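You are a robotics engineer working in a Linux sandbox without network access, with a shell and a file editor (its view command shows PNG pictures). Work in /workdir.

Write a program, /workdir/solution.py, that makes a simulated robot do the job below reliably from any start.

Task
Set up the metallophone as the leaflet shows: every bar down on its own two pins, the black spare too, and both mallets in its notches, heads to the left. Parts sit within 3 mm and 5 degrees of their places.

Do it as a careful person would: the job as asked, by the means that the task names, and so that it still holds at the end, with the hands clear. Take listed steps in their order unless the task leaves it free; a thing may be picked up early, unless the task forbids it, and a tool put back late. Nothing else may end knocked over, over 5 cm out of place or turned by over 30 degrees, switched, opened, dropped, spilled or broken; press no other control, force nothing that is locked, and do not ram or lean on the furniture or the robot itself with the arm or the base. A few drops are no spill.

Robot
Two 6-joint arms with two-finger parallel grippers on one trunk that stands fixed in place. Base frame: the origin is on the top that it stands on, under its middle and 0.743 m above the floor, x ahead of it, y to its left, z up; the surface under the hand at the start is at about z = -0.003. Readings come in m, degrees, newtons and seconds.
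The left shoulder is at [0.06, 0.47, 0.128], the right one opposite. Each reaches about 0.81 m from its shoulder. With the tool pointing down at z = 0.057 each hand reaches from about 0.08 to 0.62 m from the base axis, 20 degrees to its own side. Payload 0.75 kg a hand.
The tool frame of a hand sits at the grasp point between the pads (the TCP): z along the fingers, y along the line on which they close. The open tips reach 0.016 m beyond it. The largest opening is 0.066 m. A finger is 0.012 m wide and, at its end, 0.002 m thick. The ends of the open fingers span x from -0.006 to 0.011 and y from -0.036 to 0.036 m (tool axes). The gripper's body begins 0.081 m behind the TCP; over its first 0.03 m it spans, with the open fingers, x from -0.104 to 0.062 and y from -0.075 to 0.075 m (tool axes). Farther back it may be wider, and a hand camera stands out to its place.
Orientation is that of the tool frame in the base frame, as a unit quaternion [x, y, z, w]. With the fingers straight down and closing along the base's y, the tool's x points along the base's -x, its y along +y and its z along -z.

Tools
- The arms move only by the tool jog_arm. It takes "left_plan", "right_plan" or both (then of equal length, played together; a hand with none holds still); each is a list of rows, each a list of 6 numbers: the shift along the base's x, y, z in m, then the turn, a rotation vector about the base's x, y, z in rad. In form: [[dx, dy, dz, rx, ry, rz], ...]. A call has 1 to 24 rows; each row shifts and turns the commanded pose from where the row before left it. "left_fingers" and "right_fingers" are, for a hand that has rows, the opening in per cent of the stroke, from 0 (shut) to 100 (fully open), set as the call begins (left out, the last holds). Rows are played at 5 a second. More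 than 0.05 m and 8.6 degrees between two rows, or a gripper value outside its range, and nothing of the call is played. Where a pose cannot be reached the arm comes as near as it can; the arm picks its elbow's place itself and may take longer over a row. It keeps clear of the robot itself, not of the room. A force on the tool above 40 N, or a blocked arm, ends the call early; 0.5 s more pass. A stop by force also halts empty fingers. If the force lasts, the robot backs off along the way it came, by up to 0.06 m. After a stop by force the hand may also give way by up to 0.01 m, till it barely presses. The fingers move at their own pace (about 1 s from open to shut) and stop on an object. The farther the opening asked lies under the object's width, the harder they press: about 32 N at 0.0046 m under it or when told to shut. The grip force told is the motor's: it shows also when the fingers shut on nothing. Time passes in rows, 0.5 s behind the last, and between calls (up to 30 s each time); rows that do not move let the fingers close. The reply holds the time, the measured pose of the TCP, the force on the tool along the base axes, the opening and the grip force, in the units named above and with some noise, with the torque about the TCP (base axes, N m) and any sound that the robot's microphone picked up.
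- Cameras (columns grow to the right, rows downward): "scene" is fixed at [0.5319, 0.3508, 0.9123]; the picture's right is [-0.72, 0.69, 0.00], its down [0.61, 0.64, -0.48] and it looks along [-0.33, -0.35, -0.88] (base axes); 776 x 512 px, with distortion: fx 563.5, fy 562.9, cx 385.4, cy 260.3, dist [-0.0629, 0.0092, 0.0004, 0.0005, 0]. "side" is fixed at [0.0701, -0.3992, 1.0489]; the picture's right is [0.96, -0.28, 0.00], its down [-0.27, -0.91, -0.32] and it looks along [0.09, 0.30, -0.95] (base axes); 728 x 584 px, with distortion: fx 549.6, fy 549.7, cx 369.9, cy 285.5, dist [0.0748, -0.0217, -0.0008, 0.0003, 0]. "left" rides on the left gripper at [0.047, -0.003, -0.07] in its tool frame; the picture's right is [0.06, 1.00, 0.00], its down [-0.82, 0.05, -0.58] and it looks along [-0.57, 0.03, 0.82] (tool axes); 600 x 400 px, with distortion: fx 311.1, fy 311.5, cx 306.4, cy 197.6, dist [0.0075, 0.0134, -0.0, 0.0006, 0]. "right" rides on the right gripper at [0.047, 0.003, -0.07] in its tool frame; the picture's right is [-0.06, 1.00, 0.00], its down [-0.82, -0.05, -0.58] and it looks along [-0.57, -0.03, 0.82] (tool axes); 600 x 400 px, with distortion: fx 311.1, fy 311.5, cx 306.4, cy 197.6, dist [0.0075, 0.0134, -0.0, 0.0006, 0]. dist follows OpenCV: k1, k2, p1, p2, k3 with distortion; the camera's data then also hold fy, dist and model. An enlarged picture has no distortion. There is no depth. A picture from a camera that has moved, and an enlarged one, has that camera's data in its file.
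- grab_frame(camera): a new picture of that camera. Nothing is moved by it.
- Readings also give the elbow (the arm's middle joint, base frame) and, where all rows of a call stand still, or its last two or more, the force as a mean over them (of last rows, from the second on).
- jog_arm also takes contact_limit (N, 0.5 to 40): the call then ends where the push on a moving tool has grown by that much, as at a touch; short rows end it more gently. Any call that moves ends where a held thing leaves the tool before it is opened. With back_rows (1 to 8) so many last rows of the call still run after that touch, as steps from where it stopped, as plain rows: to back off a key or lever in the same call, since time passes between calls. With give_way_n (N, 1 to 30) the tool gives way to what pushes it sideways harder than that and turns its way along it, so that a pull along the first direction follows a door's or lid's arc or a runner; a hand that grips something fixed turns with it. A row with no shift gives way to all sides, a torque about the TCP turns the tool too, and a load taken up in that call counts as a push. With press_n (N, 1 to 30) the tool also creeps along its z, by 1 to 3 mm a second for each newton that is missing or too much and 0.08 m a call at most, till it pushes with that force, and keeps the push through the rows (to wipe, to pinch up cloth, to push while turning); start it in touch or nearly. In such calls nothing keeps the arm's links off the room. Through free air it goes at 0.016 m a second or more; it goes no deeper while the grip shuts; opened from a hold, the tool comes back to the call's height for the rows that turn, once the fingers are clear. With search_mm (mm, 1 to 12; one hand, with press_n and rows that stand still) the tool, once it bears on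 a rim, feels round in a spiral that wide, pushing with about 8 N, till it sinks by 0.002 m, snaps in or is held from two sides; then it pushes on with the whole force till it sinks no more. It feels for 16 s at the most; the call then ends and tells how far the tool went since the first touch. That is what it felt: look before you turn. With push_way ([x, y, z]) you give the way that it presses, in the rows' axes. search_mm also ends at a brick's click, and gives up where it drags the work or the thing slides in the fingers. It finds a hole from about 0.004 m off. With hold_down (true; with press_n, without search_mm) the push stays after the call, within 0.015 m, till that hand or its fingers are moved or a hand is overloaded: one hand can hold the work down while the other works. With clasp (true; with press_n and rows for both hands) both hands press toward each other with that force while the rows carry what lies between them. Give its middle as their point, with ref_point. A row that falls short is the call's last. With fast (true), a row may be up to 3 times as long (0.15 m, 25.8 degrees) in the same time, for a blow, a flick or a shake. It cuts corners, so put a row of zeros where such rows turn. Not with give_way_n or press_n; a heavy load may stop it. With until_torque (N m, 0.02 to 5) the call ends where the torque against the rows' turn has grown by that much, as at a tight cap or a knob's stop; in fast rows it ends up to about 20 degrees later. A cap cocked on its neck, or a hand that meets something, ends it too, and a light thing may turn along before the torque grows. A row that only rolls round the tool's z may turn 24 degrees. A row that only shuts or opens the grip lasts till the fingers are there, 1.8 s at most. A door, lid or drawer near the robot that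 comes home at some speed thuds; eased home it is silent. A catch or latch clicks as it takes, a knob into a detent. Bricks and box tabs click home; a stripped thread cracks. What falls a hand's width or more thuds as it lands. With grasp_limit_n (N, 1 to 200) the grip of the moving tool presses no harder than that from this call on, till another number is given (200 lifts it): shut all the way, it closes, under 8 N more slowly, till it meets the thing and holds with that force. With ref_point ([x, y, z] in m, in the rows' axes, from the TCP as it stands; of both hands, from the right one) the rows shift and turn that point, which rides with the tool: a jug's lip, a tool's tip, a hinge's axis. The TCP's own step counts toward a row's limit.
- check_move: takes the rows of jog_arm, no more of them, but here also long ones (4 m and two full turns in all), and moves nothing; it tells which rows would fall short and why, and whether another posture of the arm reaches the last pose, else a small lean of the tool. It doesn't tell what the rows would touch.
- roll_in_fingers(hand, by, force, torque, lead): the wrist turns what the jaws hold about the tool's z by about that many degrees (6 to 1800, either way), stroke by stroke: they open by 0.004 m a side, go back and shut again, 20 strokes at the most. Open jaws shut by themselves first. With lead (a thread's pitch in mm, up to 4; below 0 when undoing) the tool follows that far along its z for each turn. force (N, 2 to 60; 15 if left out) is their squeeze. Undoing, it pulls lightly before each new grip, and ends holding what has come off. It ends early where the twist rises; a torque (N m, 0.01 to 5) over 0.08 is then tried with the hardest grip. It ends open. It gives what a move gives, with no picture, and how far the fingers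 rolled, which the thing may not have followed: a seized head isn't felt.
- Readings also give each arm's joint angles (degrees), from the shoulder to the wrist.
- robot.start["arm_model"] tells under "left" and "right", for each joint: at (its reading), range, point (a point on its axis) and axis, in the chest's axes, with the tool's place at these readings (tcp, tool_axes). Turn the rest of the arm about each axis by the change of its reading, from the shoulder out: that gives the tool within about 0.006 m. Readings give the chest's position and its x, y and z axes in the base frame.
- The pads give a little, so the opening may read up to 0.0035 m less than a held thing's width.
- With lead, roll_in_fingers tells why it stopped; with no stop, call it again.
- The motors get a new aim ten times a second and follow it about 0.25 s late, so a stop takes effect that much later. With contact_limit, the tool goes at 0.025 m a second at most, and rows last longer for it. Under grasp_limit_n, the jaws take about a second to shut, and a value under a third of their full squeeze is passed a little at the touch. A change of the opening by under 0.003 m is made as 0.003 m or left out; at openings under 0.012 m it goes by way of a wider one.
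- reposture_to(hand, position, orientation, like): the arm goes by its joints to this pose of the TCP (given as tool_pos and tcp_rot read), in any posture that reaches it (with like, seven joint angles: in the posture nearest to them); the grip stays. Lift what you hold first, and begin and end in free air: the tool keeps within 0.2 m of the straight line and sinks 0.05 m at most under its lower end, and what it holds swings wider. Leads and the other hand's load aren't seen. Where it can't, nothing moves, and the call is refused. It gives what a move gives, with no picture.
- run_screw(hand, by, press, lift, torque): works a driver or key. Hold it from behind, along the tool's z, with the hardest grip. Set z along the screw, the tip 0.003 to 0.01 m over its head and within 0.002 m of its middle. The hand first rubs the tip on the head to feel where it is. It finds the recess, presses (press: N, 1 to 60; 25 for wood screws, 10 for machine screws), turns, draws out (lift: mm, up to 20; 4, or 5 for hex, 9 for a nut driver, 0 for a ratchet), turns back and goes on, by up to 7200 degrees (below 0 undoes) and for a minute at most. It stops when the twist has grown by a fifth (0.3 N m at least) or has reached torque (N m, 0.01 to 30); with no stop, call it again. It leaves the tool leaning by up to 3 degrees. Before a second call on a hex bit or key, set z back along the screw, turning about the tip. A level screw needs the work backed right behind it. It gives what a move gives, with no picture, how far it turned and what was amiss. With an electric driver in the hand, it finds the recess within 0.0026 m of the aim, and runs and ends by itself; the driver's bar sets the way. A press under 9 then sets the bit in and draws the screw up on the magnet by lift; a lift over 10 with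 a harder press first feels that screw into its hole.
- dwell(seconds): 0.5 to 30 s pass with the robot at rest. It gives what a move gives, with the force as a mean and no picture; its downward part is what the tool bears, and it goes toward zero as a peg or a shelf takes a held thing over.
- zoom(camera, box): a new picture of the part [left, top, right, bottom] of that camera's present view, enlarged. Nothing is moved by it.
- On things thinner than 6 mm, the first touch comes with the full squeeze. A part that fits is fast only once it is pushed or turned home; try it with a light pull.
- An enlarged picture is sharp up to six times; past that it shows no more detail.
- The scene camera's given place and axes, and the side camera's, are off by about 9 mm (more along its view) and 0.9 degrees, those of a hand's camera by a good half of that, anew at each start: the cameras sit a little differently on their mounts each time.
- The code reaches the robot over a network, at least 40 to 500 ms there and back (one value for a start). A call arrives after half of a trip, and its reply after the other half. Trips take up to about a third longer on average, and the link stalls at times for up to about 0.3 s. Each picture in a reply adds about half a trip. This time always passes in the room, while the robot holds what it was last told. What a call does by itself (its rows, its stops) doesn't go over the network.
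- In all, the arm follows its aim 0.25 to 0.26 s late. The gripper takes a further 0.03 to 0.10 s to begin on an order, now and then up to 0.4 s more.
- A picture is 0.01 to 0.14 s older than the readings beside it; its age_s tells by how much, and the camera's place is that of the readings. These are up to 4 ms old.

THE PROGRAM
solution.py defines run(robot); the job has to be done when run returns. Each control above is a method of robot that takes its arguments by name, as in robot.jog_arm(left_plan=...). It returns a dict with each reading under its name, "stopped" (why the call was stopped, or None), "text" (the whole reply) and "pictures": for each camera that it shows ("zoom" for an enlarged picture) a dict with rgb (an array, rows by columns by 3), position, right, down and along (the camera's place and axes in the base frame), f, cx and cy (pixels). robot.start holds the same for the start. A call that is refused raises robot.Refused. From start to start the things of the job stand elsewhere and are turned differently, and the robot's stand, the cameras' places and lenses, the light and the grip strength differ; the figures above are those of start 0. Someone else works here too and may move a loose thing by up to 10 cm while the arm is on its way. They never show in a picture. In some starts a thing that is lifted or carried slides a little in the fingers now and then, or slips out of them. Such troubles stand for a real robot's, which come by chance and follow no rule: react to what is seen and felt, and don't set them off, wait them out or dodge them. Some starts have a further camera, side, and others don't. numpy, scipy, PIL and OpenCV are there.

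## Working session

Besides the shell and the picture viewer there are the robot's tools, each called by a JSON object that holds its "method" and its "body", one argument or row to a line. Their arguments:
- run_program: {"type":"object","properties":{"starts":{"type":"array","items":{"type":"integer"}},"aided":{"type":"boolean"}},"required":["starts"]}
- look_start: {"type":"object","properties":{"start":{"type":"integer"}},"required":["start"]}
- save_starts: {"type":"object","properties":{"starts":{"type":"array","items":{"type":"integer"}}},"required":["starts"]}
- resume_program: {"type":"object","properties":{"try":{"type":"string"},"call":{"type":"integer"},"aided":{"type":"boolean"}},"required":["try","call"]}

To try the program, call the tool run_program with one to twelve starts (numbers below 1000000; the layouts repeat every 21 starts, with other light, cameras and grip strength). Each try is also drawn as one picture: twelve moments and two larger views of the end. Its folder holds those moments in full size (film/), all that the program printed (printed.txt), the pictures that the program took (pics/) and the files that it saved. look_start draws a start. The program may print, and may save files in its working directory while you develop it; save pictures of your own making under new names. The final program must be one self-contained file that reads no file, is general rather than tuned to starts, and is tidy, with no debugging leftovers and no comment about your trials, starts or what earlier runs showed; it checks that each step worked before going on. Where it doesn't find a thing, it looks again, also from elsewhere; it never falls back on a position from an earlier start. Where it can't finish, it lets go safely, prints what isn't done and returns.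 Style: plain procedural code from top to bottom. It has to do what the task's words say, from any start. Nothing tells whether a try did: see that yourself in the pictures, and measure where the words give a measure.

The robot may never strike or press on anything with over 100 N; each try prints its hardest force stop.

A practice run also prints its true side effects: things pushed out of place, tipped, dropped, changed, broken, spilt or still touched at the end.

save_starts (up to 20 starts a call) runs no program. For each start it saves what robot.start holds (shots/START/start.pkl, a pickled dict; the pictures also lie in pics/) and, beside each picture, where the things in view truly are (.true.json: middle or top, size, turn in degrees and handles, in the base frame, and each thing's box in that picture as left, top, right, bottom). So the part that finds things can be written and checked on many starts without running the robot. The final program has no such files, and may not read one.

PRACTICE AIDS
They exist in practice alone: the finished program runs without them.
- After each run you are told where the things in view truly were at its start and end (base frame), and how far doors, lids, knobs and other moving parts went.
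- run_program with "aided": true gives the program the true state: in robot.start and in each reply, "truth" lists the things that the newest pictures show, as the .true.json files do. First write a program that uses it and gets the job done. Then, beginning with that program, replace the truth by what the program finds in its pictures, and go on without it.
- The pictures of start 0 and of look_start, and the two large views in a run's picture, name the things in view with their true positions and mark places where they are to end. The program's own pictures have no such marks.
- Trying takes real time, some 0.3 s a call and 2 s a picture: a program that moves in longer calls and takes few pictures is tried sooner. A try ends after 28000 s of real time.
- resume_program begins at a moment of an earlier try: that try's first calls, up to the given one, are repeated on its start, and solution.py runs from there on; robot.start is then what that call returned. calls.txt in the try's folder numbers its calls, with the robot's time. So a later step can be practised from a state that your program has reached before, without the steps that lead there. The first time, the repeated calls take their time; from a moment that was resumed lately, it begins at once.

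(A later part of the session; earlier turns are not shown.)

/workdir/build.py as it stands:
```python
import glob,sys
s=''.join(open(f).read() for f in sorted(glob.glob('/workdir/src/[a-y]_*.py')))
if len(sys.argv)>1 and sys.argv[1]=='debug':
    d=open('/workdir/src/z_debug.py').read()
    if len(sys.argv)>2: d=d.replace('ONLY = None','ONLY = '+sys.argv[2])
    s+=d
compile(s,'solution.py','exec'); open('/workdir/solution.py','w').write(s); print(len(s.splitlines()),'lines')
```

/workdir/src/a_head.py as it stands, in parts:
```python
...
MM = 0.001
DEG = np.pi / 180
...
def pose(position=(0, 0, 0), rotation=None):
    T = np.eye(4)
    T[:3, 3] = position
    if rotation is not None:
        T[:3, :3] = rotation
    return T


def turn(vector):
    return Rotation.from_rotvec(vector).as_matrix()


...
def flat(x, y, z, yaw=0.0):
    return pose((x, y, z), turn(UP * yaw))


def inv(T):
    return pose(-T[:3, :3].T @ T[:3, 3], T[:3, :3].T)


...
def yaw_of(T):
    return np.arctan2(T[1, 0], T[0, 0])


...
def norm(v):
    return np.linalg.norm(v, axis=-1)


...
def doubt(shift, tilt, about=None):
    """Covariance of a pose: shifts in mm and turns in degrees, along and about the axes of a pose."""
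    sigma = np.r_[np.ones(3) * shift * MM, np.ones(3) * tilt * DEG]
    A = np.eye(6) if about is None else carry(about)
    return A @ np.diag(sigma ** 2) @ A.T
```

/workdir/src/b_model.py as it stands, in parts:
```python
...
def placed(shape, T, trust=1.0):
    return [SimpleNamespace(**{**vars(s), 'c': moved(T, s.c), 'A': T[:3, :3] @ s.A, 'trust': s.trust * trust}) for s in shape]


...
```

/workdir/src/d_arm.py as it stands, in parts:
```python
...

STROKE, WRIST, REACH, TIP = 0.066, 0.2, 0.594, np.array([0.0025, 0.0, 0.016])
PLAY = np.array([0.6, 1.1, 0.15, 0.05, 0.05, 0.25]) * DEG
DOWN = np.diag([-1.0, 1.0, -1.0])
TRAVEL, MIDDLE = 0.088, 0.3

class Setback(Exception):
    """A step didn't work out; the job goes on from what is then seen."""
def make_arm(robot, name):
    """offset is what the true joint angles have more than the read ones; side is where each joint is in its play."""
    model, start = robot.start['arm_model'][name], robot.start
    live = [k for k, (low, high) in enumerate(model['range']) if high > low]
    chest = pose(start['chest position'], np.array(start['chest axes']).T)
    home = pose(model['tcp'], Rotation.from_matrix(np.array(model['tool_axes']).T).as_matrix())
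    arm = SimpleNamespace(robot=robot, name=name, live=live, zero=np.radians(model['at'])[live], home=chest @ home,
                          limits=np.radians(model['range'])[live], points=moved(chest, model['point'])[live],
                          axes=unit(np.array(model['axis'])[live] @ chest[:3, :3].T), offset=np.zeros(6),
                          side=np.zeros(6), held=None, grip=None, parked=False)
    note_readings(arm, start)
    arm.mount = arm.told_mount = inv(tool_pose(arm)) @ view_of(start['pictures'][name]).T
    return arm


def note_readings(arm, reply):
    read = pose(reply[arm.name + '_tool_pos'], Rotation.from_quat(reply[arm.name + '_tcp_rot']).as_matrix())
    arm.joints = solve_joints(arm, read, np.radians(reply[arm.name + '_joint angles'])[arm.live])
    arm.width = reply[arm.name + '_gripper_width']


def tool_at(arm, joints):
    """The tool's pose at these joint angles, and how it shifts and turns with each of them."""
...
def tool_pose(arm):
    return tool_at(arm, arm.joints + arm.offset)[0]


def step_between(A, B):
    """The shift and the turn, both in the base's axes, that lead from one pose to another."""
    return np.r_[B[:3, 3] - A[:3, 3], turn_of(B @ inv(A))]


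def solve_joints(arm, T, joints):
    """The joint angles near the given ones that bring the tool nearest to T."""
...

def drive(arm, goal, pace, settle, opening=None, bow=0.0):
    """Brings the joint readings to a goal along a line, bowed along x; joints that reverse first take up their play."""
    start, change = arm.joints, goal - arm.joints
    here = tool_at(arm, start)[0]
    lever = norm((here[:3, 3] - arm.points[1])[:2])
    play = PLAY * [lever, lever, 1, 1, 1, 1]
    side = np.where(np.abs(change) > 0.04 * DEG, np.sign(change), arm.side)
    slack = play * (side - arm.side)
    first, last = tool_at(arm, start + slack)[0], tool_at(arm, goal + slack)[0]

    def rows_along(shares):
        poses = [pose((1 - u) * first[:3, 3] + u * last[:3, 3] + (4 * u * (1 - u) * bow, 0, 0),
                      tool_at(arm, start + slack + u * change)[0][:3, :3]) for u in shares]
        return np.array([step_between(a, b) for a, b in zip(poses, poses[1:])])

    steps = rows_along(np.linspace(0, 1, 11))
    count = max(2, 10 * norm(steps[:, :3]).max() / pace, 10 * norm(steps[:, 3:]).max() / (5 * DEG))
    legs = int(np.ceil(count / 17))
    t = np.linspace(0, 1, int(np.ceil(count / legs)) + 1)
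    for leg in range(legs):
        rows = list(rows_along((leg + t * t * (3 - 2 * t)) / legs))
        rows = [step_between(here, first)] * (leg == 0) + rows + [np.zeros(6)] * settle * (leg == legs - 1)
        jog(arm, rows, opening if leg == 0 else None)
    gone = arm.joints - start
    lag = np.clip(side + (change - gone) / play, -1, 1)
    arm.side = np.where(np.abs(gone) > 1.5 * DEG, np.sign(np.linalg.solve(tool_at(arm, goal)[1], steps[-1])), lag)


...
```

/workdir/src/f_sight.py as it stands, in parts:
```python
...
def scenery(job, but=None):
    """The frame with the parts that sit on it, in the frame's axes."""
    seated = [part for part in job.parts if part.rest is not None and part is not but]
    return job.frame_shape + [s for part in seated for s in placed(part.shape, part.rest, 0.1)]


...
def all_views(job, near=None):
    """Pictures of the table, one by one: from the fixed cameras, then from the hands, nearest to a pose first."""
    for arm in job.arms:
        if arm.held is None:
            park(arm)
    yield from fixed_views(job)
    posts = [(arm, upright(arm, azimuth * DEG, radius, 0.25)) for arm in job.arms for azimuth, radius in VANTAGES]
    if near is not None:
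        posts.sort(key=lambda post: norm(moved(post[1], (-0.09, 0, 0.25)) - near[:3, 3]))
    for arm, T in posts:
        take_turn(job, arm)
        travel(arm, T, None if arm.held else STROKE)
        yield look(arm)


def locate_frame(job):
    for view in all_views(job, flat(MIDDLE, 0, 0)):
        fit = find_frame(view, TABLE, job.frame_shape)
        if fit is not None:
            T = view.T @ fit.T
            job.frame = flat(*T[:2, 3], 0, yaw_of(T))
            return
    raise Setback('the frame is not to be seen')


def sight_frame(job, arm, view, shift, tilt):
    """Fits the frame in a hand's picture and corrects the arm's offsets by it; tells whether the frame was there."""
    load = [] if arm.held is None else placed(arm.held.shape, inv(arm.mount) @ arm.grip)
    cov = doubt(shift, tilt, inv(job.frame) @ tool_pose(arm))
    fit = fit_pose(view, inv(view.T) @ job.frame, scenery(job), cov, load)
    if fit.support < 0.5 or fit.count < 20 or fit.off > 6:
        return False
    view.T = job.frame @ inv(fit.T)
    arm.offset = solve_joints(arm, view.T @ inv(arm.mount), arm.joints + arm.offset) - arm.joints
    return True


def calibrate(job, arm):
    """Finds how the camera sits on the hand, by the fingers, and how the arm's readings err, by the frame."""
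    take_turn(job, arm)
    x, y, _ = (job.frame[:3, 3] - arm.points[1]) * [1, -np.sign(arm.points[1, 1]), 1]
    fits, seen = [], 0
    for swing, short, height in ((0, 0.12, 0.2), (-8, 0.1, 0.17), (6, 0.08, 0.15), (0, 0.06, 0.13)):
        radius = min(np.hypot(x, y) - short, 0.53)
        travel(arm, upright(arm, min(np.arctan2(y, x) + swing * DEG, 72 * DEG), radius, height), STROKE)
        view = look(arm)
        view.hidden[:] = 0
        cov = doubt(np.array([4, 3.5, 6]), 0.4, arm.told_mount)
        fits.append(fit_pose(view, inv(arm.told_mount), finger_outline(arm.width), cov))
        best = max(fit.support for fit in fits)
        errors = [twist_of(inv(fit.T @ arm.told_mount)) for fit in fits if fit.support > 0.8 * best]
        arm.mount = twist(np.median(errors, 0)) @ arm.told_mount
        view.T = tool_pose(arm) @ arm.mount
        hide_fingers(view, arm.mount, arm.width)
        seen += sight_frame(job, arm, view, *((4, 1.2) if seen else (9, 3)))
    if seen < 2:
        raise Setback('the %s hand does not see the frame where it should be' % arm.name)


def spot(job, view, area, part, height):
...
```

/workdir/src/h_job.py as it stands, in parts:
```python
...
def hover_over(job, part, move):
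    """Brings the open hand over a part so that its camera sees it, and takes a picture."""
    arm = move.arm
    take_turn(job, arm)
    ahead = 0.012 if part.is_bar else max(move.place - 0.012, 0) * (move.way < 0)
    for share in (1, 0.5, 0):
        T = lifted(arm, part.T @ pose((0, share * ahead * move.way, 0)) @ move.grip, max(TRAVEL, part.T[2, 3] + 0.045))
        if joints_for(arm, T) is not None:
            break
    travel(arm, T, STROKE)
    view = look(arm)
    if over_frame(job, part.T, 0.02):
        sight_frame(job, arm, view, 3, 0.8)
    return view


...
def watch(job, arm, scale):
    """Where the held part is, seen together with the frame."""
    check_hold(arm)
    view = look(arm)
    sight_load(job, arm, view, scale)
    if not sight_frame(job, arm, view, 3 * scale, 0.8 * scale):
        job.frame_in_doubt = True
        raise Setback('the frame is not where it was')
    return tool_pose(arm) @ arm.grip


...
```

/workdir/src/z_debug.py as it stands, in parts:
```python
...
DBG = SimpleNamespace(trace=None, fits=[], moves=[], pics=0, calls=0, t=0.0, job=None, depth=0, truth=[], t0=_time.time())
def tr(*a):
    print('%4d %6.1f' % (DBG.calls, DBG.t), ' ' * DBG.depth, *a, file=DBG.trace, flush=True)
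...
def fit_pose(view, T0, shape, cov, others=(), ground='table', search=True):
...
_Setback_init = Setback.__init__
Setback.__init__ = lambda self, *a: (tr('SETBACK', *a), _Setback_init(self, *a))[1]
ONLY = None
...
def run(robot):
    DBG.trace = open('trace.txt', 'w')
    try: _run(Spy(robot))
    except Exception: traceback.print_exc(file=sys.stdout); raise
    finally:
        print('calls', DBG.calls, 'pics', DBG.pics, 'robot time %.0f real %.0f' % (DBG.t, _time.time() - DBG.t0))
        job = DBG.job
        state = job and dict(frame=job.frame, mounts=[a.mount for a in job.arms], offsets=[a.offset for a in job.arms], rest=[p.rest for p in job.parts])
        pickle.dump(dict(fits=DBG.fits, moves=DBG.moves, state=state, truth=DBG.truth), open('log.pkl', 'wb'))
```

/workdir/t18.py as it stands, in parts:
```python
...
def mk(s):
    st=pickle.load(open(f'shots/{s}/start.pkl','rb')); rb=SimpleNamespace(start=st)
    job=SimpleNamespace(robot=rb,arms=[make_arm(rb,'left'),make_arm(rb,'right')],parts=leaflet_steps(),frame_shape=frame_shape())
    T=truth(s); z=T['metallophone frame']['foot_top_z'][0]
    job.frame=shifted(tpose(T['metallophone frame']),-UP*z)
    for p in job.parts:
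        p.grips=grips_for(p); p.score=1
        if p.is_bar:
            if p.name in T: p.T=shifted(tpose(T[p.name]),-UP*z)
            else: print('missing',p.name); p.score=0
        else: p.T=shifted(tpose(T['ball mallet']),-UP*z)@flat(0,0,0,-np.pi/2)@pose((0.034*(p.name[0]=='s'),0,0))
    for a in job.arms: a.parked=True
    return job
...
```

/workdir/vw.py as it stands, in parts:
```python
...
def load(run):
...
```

View /workdir/m0.png

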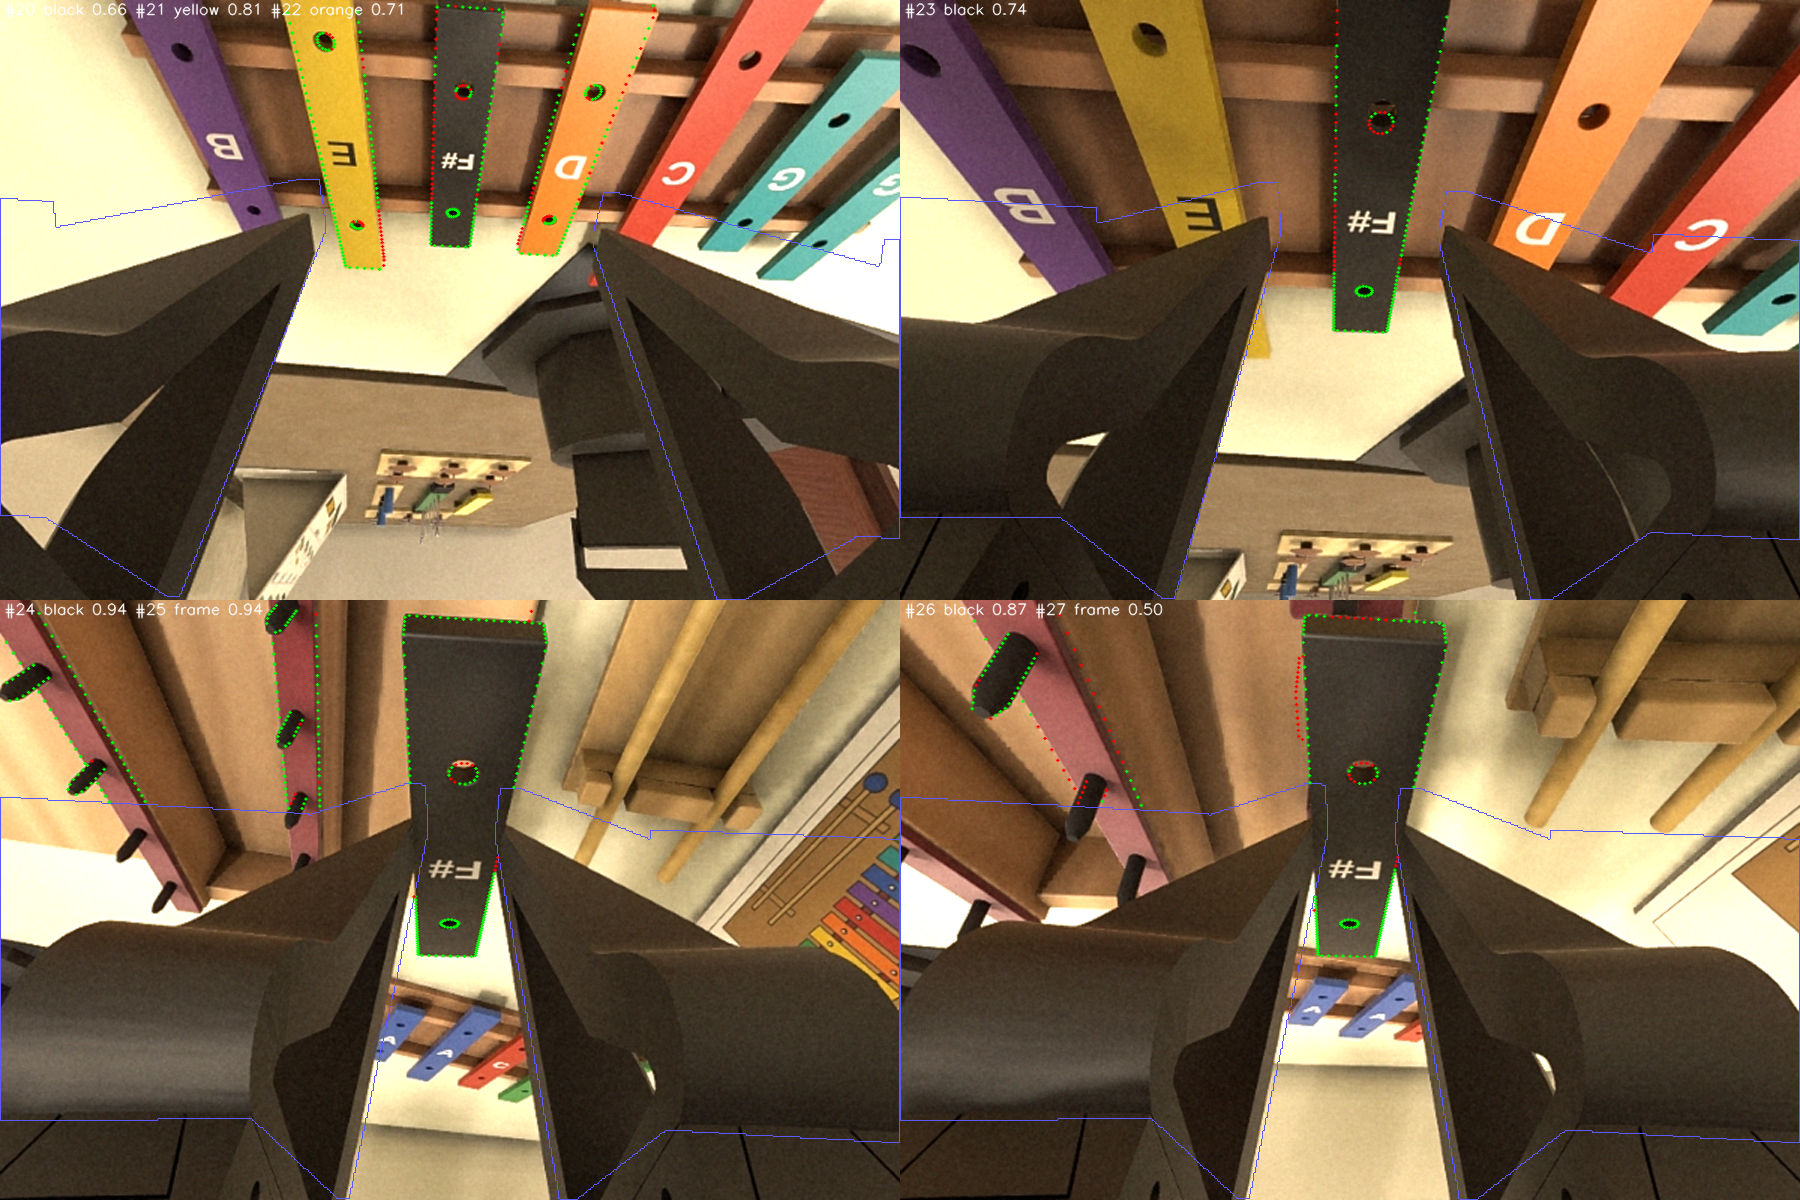

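```bash
cd /workdir && sed -i 's/arm.mount = twist(np.median(errors, 0)) @ arm.told_mount/arm.mount = arm.told_mount @ twist(np.median(errors, 0))/' src/f_sight.py && cat > t19.py <<'E'
from vw import *
from scipy.optimize import least_squares
def series(run,h):
    L=load(run); s=int(L['dir'].split('start')[1]); st=pickle.load(open(f'shots/{s%21}/start.pkl','rb'))
    arm=make_arm(SimpleNamespace(start=st),h); q0=arm.joints.copy(); out=[]; dp=np.zeros(3); dR=np.eye(3)
    for n,kw,r in L['moves']:
        if h+'_plan' not in kw: continue
        rows=np.array(kw[h+'_plan'])
        for row in rows: dp=dp+row[:3]; dR=turn(row[3:])@dR
        note_readings(arm,r); out.append((n,dp.copy(),dR.copy(),arm.joints.copy(),int((norm(rows[-3:])<1e-9).all())))
    return arm,q0,out
if __name__=='__main__':
  for h in ('left','right'):
    arm,q0,S=series(sys.argv[1],h); T0=tool_at(arm,q0)[0]
    S=[x for x in S if x[4]]
    def lags(p):
        return np.array([solve_joints(arm,pose(T0[:3,3]+p[:3]+dp,dR@turn(p[3:])@T0[:3,:3]),q)-q for n,dp,dR,q,_ in S])
    Q=np.array([x[3] for x in S]); r=np.array([norm((tool_at(arm,q)[0][:3,3]-arm.points[1])[:2]) for q in Q])
    X=np.c_[np.ones(len(Q)),r]
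    def res(p):
        D=lags(p); return np.r_[((D-X@np.linalg.lstsq(X,D,rcond=None)[0])/DEG/[0.4,0.7,0.2,0.15,0.15,0.35]).ravel(),D[:,[0,3,5]].mean(0)/DEG*10,p[:3]/0.01]
    p=least_squares(res,np.zeros(6),x_scale=0.01,diff_step=None,max_nfev=6,jac='2-point').x
    D=lags(p); print(h,len(S),'initial mismatch',p[:3]/MM,p[3:]/DEG); c=np.linalg.lstsq(X,D,rcond=None)[0]/DEG; print(c, 'sd',(D/DEG-X@c).std(0))
    for x,d,rr in list(zip(S,lags(np.zeros(6)),r))[:22]: print(x[0],'%.2f'%rr,(x[3]/DEG).round(0),(d/DEG).round(2))
E
python3 t19.py 13
```

```text
left 50 initial mismatch [ 19.054 -84.259  64.532] [-3.636  4.203  2.086]
[[   1.578  -23.892   10.709   -9.861    4.627   23.28 ]
 [  29.661  158.957 -185.47    58.915   34.203  -76.884]] sd [ 7.273 18.829 21.804 10.683 26.931 32.289]
4 0.41 [72.  9. 84.  0. 87.  1.] [ 0.54  0.01 -0.38 -0.7  -0.25 -0.07]
6 0.43 [66. 14. 82.  3. 82. -1.] [-0.13  0.86 -1.79 -0.54  0.35  0.05]
8 0.46 [71. 19. 78.  3. 81. -1.] [ 0.75  0.38 -1.45 -0.53  0.19  0.29]
10 0.48 [72. 24. 74.  3. 80. -1.] [ 0.7   0.31 -1.2  -0.41  0.1   0.57]
24 0.30 [ 46.   5. 109.  -5.  84. 157.] [-0.21  0.13 -0.66  0.72 -1.02  0.08]
26 0.27 [ 43.  -2. 118.  -5.  79. 153.] [-0.81 -0.98  0.62  0.72 -1.4  -0.86]
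27 0.27 [ 43.   3. 124.  -6.  67. 155.] [-0.59  0.25  0.6   0.61 -1.76 -0.04]
29 0.26 [ 43.   5. 127.  -6.  62. 156.] [-0.07  0.53  0.05  0.71 -1.03 -0.11]
30 0.26 [ 43.   6. 126.  -6.  62. 156.] [-0.05  0.23  0.1   0.65 -1.11 -0.06]
35 0.64 [ 63.  61.  15.   9.  87. -13.] [ 0.92  0.98 -2.77 -0.57 -0.22 -4.78]
37 0.67 [ 63.  56.  35.  11.  63. -21.] [  0.86   3.54 -11.09  -1.02   4.2   -3.34]
52 0.50 [ 81.  18.  86. -17.  61.  49.] [  7.08  13.82 -18.21  -0.73  -0.6   -6.12]
67 0.50 [ 81.  17.  86. -17.  61.  49.] [ 11.47  29.1  -39.64  -0.02   0.66 -10.18]
82 0.50 [ 81.  17.  86. -17.  60.  49.] [ 15.19  58.28 -91.67   3.38  18.39 -20.03]
97 0.50 [ 82.  17.  87. -20.  59.  51.] [ 16.93  61.52 -91.67   6.59   9.57 -27.09]
112 0.50 [ 83.  16.  90. -24.  56.  56.] [ 19.21  64.65 -91.64  12.02   0.44 -36.99]
127 0.50 [ 85.  16.  91. -29.  56.  61.] [ 19.    66.71 -91.24  19.13  -7.96 -48.41]
142 0.50 [ 85.  16.  92. -30.  54.  62.] [ 19.54  68.1  -90.76  24.84 -13.82 -55.92]
157 0.50 [ 85.  16.  91. -30.  55.  62.] [ 20.07  69.08 -90.79  28.27 -18.3  -60.34]
172 0.50 [ 85.  16.  92. -30.  54.  62.] [ 20.57  70.29 -89.96  31.3  -22.62 -64.2 ]
187 0.50 [ 85.  16.  91. -30.  54.  62.] [ 20.84  71.22 -89.62  32.48 -25.63 -65.93]
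202 0.50 [ 85.  17.  91. -31.  54.  63.] [ 20.6   71.5  -89.77  34.31 -26.97 -68.6 ]
right 92 initial mismatch [ 2.347  2.771 16.424] [  1.203 -10.21    0.129]
[[  1.726  -5.788  -1.657   0.084  -2.967  -1.947]
 [ -4.952   0.923  17.883  -0.266 -19.458   5.366]] sd [0.295 0.212 0.39  0.131 0.316 0.249]
14 0.33 [ 71.  -4. 101.   0.  84.   0.] [ 0.87  0.63  0.34 -1.28 -1.28  0.65]
16 0.36 [ 62.  -0. 101.   2.  78.  -1.] [ 0.49  0.6   1.11 -1.1  -1.64  0.83]
18 0.37 [ 71.   4. 101.   3.  75.  -1.] [ 1.15  0.79  0.31 -1.5  -1.72  1.19]
20 0.39 [70.  9. 99.  3. 72. -1.] [ 0.6   0.74 -0.29 -1.62 -1.27  1.48]
43 0.33 [ 70.  -6. 102.   2.  82.  -1.] [ 0.81  0.4   0.19 -1.27 -0.84  0.63]
45 0.35 [ 61.  -1. 102.   3.  78.  -2.] [ 0.65  0.68 -0.48 -1.28 -0.6   1.35]
47 0.38 [71.  4. 99.  3. 76. -1.] [ 1.17  0.61  0.23 -1.47 -1.34  1.38]
49 0.39 [70.  8. 99.  2. 72. -1.] [ 0.61  1.22 -0.73 -1.44 -0.91  1.65]
58 0.33 [ 70.  -6. 102.   2.  83.  -1.] [ 0.87  0.52  0.39 -1.22 -1.54  0.8 ]
60 0.35 [ 62.  -1. 102.   2.  78.  -0.] [ 0.3   1.02  0.04 -1.09 -1.51  1.09]
62 0.37 [ 71.   4. 101.   3.  75.  -1.] [ 0.87  1.23 -0.61 -1.52 -1.1   0.84]
64 0.39 [70.  9. 98.  2. 72. -1.] [ 0.51  1.25 -0.78 -1.52 -0.85  1.28]
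73 0.33 [ 69.  -6. 102.   2.  82.  -1.] [ 1.03  0.3   0.15 -1.19 -1.01  0.94]
75 0.35 [ 62.  -1. 102.   3.  78.  -1.] [ 0.68  0.61 -0.19 -1.3  -1.17  1.54]
77 0.37 [ 71.   4. 100.   3.  75.  -0.] [ 0.85  0.84 -0.11 -1.37 -1.26  1.2 ]
79 0.39 [70.  9. 98.  3. 72. -1.] [ 0.45  0.9  -0.53 -1.29 -0.85  1.27]
88 0.33 [ 70.  -6. 103.   2.  82.  -0.] [ 0.9   0.64  0.19 -1.28 -1.34  0.6 ]
90 0.36 [ 62.  -1. 102.   3.  78.  -1.] [-0.01  0.62  0.3  -1.2  -1.3   0.52]
92 0.37 [ 70.   4. 100.   3.  75.  -1.] [ 0.87  0.61  0.21 -1.34 -1.48  0.73]
94 0.39 [70.  8. 99.  2. 72. -1.] [ 0.16  0.81 -0.32 -1.34 -1.18  1.2 ]
103 0.33 [ 69.  -6. 103.   3.  82.  -0.] [ 1.12  0.81  0.29 -1.35 -1.57  0.63]
105 0.35 [ 62.  -1. 103.   2.  77.  -1.] [ 0.46  1.17 -0.53 -1.32 -0.97  0.98]
```

```bash
cd /workdir && cat > t20.py <<'E'
from t19 import *
np.set_printoptions(precision=2)
for s in range(0,21,2):
    st=pickle.load(open(f'shots/{s}/start.pkl','rb'))
    print(s,*['%s r %.2f sum %.1f j4 %.1f |'%(h[0],norm(np.subtract(st[h+'_tool_pos'][:2],[0.06,0.47*(1 if h=='left' else -1)])),np.sum(np.array(st[h+'_joint angles'])[[1,3,5]]),st[h+'_joint angles'][4]) for h in ('left','right')])
for h,N in (('left',9),('right',8)):
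    arm,q0,S=series(13,h); S=[x for x in S if x[4]][:N]
    r0=norm((tool_at(arm,q0)[0][:3,3]-arm.points[1])[:2]); tot=(q0[[1,2,4]].sum()/DEG-180)
    T0=tool_at(arm,q0-np.array([0,0.55*tot,0.45*tot,0,0,0])*DEG)[0]; print(h,q0/DEG,tot)
    for n,dp,dR,q,_ in S: print(n,(q/DEG).round(0),(solve_joints(arm,pose(T0[:3,3]+dp,dR@T0[:3,:3]),q)-q)/DEG)
E
python3 t20.py
```

```text
0 l r 0.44 sum 181.4 j4 0.1 | r r 0.44 sum 181.5 j4 0.1 |
2 l r 0.30 sum 181.2 j4 0.0 | r r 0.53 sum 180.4 j4 0.2 |
4 l r 0.43 sum 181.3 j4 0.1 | r r 0.42 sum 181.2 j4 0.0 |
6 l r 0.37 sum 181.3 j4 0.0 | r r 0.50 sum 181.6 j4 0.1 |
8 l r 0.35 sum 181.3 j4 0.0 | r r 0.52 sum 181.3 j4 0.1 |
10 l r 0.32 sum 181.1 j4 0.1 | r r 0.52 sum 181.4 j4 0.1 |
12 l r 0.30 sum 181.1 j4 0.0 | r r 0.51 sum 181.5 j4 0.1 |
14 l r 0.37 sum 181.2 j4 0.1 | r r 0.42 sum 181.3 j4 0.1 |
16 l r 0.30 sum 181.1 j4 -0.1 | r r 0.24 sum 181.0 j4 -0.1 |
18 l r 0.30 sum 181.2 j4 0.0 | r r 0.51 sum 181.4 j4 0.1 |
20 l r 0.31 sum 181.2 j4 0.0 | r r 0.33 sum 181.2 j4 -0.1 |
left [ 36.57  -7.43  80.88   0.05 107.57  36.54] 1.0226532973758253
4 [72.  9. 84.  0. 87.  1.] [ 0.33 -0.76 -0.34 -0.1  -0.35 -0.32]
6 [66. 14. 82.  3. 82. -1.] [-0.35  0.03 -1.56  0.09  0.15 -0.22]
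8 [71. 19. 78.  3. 81. -1.] [ 0.55 -0.48 -1.11  0.11 -0.09  0.02]
10 [72. 24. 74.  3. 80. -1.] [ 0.52 -0.59 -0.74  0.22 -0.27  0.29]
24 [ 46.   5. 109.  -5.  84. 157.] [ 0.3  -0.1  -1.29  0.01  0.4   0.56]
26 [ 43.  -2. 118.  -5.  79. 153.] [-0.2  -1.28 -0.01 -0.07  0.04 -0.18]
27 [ 43.   3. 124.  -6.  67. 155.] [ 0.01 -0.25  0.14 -0.17 -0.26  0.77]
29 [ 43.   5. 127.  -6.  62. 156.] [ 0.53 -0.03 -0.35 -0.08  0.48  0.76]
30 [ 43.   6. 126.  -6.  62. 156.] [ 0.55 -0.33 -0.3  -0.14  0.4   0.8 ]
right [ 55.8   37.11  37.24   0.05 107.08  55.31] 1.434791232982775
14 [ 71.  -4. 101.   0.  84.   0.] [ 0.17 -0.11 -0.8  -0.09 -0.23 -0.22]
16 [ 62.  -0. 101.   2.  78.  -1.] [-0.18 -0.29  0.21  0.12 -0.64 -0.06]
18 [ 71.   4. 101.   3.  75.  -1.] [ 0.52 -0.2  -0.41 -0.27 -0.8   0.27]
20 [70.  9. 99.  3. 72. -1.] [ 0.01 -0.32 -0.86 -0.37 -0.45  0.52]
43 [ 70.  -6. 102.   2.  82.  -1.] [ 0.09 -0.33 -0.94 -0.06  0.23 -0.21]
45 [ 61.  -1. 102.   3.  78.  -2.] [-0.03 -0.18 -1.41 -0.05  0.41  0.47]
47 [71.  4. 99.  3. 76. -1.] [ 0.54 -0.34 -0.53 -0.24 -0.43  0.49]
49 [70.  8. 99.  2. 72. -1.] [ 0.02  0.16 -1.3  -0.19 -0.09  0.71]
```

```bash
cd /workdir && python3 - <<'E'
p='src/d_arm.py'; s=open(p).read()
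s=s.replace("0.066, 0.2, 0.594,","0.066, 0.2, 0.592,")
s=s.replace("0.05, 0.05, 0.25]) * DEG\n","0.05, 0.05, 0.25]) * DEG\nSAG = np.array([0.0, 1.7, 0.6, 0.0, 0.0, 0.0]) * DEG\n")
i=s.index("def drive"); j=s.index("    steps = rows_along(np.linspace")
s=s[:i]+'''def leverage(arm, joints):
    """Play and sag of the two shoulder joints grow with the tool's distance from the shoulder."""
    lever = norm((tool_at(arm, joints)[0][:3, 3] - arm.points[1])[:2])
    return np.array([lever, lever, 1, 1, 1, 1])


def drive(arm, goal, pace, settle, opening=None, bow=0.0):
    """Brings the joint readings to a goal along a line, bowed along x; joints that reverse first take up their play."""
    start, change = arm.joints, goal - arm.joints
    side = np.where(np.abs(change) > 0.04 * DEG, np.sign(change), arm.side)
    aims = [joints + (PLAY * lead - SAG) * leverage(arm, joints) for joints, lead in ((start, arm.side), (start, side), (goal, side))]
    here, first, last = (tool_at(arm, aim)[0] for aim in aims)

    def rows_along(shares):
        poses = [pose((1 - u) * first[:3, 3] + u * last[:3, 3] + (4 * u * (1 - u) * bow, 0, 0),
                      tool_at(arm, (1 - u) * aims[1] + u * aims[2])[0][:3, :3]) for u in shares]
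        return np.array([step_between(a, b) for a, b in zip(poses, poses[1:])])

'''+s[j:]
s=s.replace("lag = np.clip(side + (change - gone) / play, -1, 1)","lag = np.clip(side + (change - gone) / (PLAY * leverage(arm, goal)), -1, 1)")
s=s.replace("held=None, grip=None, parked=False)","held=None, grip=None, parked=False, adrift=True)")
open(p,'w').write(s)
p='src/f_sight.py'; s=open(p).read()
s=s.replace('''            job.frame = flat(*T[:2, 3], 0, yaw_of(T))
''','''            job.frame, job.frame_in_doubt = flat(*T[:2, 3], 0, yaw_of(T)), False
            for arm in job.arms:
                arm.adrift = True
''')
i=s.index("def sight_frame"); j=s.index("def calibrate")
s=s[:i]+'''def sight_frame(job, arm, view, scale):
    """Fits the frame in a hand's picture and corrects the arm's offsets by it; tells whether the frame was there."""
    load = [] if arm.held is None else placed(arm.held.shape, inv(arm.mount) @ arm.grip)
    for wide in (3.5, 6) if arm.adrift else (scale, 2.5 * scale):
        cov = doubt(3 * wide, 0.8 * wide, inv(job.frame) @ tool_pose(arm))
        fit = fit_pose(view, inv(view.T) @ job.frame, scenery(job), cov, load)
        if fit.support > 0.6 and fit.count > 20 and fit.off < 6:
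            view.T, arm.adrift = job.frame @ inv(fit.T), False
            arm.offset = solve_joints(arm, view.T @ inv(arm.mount), arm.joints + arm.offset) - arm.joints
            return True
    return False


'''+s[j:]
s=s.replace("sight_frame(job, arm, view, *((4, 1.2) if seen else (9, 3)))","sight_frame(job, arm, view, 1.2)")
s=s.replace("((0, 0.12, 0.2), (-8, 0.1, 0.17), (6, 0.08, 0.15), (0, 0.06, 0.13))","((0, 0.12, 0.2), (-6, 0.09, 0.16), (0, 0.06, 0.13))")
s=s.replace('''should be' % arm.name)
''','''should be' % arm.name)
    arm.calibrated = True
''')
open(p,'w').write(s)
p='src/d_arm.py'; s=open(p).read()
s=s.replace("adrift=True)","adrift=True, calibrated=False)")
open(p,'w').write(s)
p='src/h_job.py'; s=open(p).read()
s=s.replace("sight_frame(job, arm, view, 3, 0.8)","sight_frame(job, arm, view, 1)")
s=s.replace('''    if not sight_frame(job, arm, view, 3 * scale, 0.8 * scale):
        job.frame_in_doubt = True
''','''    if not sight_frame(job, arm, view, scale):
        job.frame_in_doubt = scale >= 1
''')
s=s.replace('''        for arm in job.arms:
            if arm.held is None:
                calibrate(job, arm)
        job.frame_in_doubt = False
    for arm in job.arms:
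''','''    for arm in job.arms:
        if not arm.calibrated:
            calibrate(job, arm)
''')
open(p,'w').write(s)
p='src/z_debug.py'; s=open(p).read()
s=s.replace("Setback.__init__ = lambda self, *a: (tr('SETBACK', *a), _Setback_init(self, *a))[1]","""LIMIT = 6
def _count(self, *a):
    tr('SETBACK', *a); _Setback_init(self, *a); DBG.setbacks = getattr(DBG, 'setbacks', 0) + 1
    if DBG.setbacks > LIMIT: raise KeyboardInterrupt
Setback.__init__ = _count""").replace("    except Exception: traceback","    except KeyboardInterrupt: print('cut short by the setback limit')\n    except Exception: traceback")
open(p,'w').write(s)
p='build.py'; s=open(p).read()
s=s.replace("    s+=d","    if len(sys.argv)>3: d=d.replace('LIMIT = 6','LIMIT = '+sys.argv[3])\n    s+=d")
open(p,'w').write(s)
E
python3 build.py debug '[0,1,2,14]' 4
```

```text
1474 lines
```

{"method": "run_program", "body": {
  "starts": [12]
}}

```text
start 12: the program ran to its end; ended at 332 s after 169 calls; force stops 0; side effects: metallophone mallet is still touched; picture: runs/014_start12/film.png
truly, at the start (base frame, m): metallophone frame middle [0.21, -0.036, 0.028], turned -80.0 degrees; long red bar middle [0.181, 0.29, 0.017], turned 19.0 degrees; long orange bar middle [0.308, -0.353, 0.017], turned -5.0 degrees; long yellow bar middle [0.308, 0.334, 0.017], turned 19.0 degrees; long green bar middle [0.487, -0.369, 0.017], turned -5.0 degrees; long teal bar middle [0.096, 0.261, 0.017], turned 19.0 degrees; long blue bar middle [0.398, -0.361, 0.017], turned -5.0 degrees; long purple bar middle [0.351, 0.349, 0.017], turned 19.0 degrees; short red bar middle [0.443, -0.365, 0.017], turned -5.0 degrees; short orange bar middle [0.223, 0.305, 0.017], turned 19.0 degrees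; short yellow bar middle [0.263, -0.349, 0.017], turned -5.0 degrees; short green bar middle [0.532, -0.373, 0.017], turned -5.0 degrees; short teal bar middle [0.138, 0.275, 0.017], turned 19.0 degrees; short blue bar middle [0.353, -0.357, 0.017], turned -5.0 degrees; spare black bar middle [0.266, 0.32, 0.017], turned 19.0 degrees; ball mallet middle [0.369, -0.028, 0.02], turned -80.0 degrees
truly, at the end (base frame, m): metallophone frame middle [0.21, -0.036, 0.028], turned -80.0 degrees; long red bar middle [0.209, 0.129, 0.045], turned -80.0 degrees; long orange bar middle [0.215, 0.102, 0.045], turned -81.0 degrees; long yellow bar middle [0.308, 0.334, 0.017], turned 19.0 degrees; long green bar middle [0.487, -0.369, 0.017], turned -5.0 degrees; long teal bar middle [0.096, 0.261, 0.017], turned 19.0 degrees; long blue bar middle [0.398, -0.361, 0.017], turned -5.0 degrees; long purple bar middle [0.351, 0.349, 0.017], turned 19.0 degrees; short red bar middle [0.443, -0.365, 0.017], turned -5.0 degrees; short orange bar middle [0.223, 0.305, 0.017], turned 19.0 degrees; short yellow bar middle [0.263, -0.349, 0.017], turned -5.0 degrees; short green bar middle [0.532, -0.373, 0.017], turned -5.0 degrees; short teal bar middle [0.138, 0.275, 0.017], turned 19.0 degrees; short blue bar middle [0.353, -0.357, 0.017], turned -5.0 degrees; spare black bar middle [0.33, -0.129, 0.025], turned -171.0 degrees; ball mallet middle [0.307, -0.056, 0.163], turned -81.0 degrees
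Trying again: the first mallet is not seen in the fingers
Trying again: the right arm does not reach there
Trying again: the right arm does not reach there
Trying again: the right arm does not reach there
cut short by the setback limit
calls 169 pics 60 robot time 332 real 303
```

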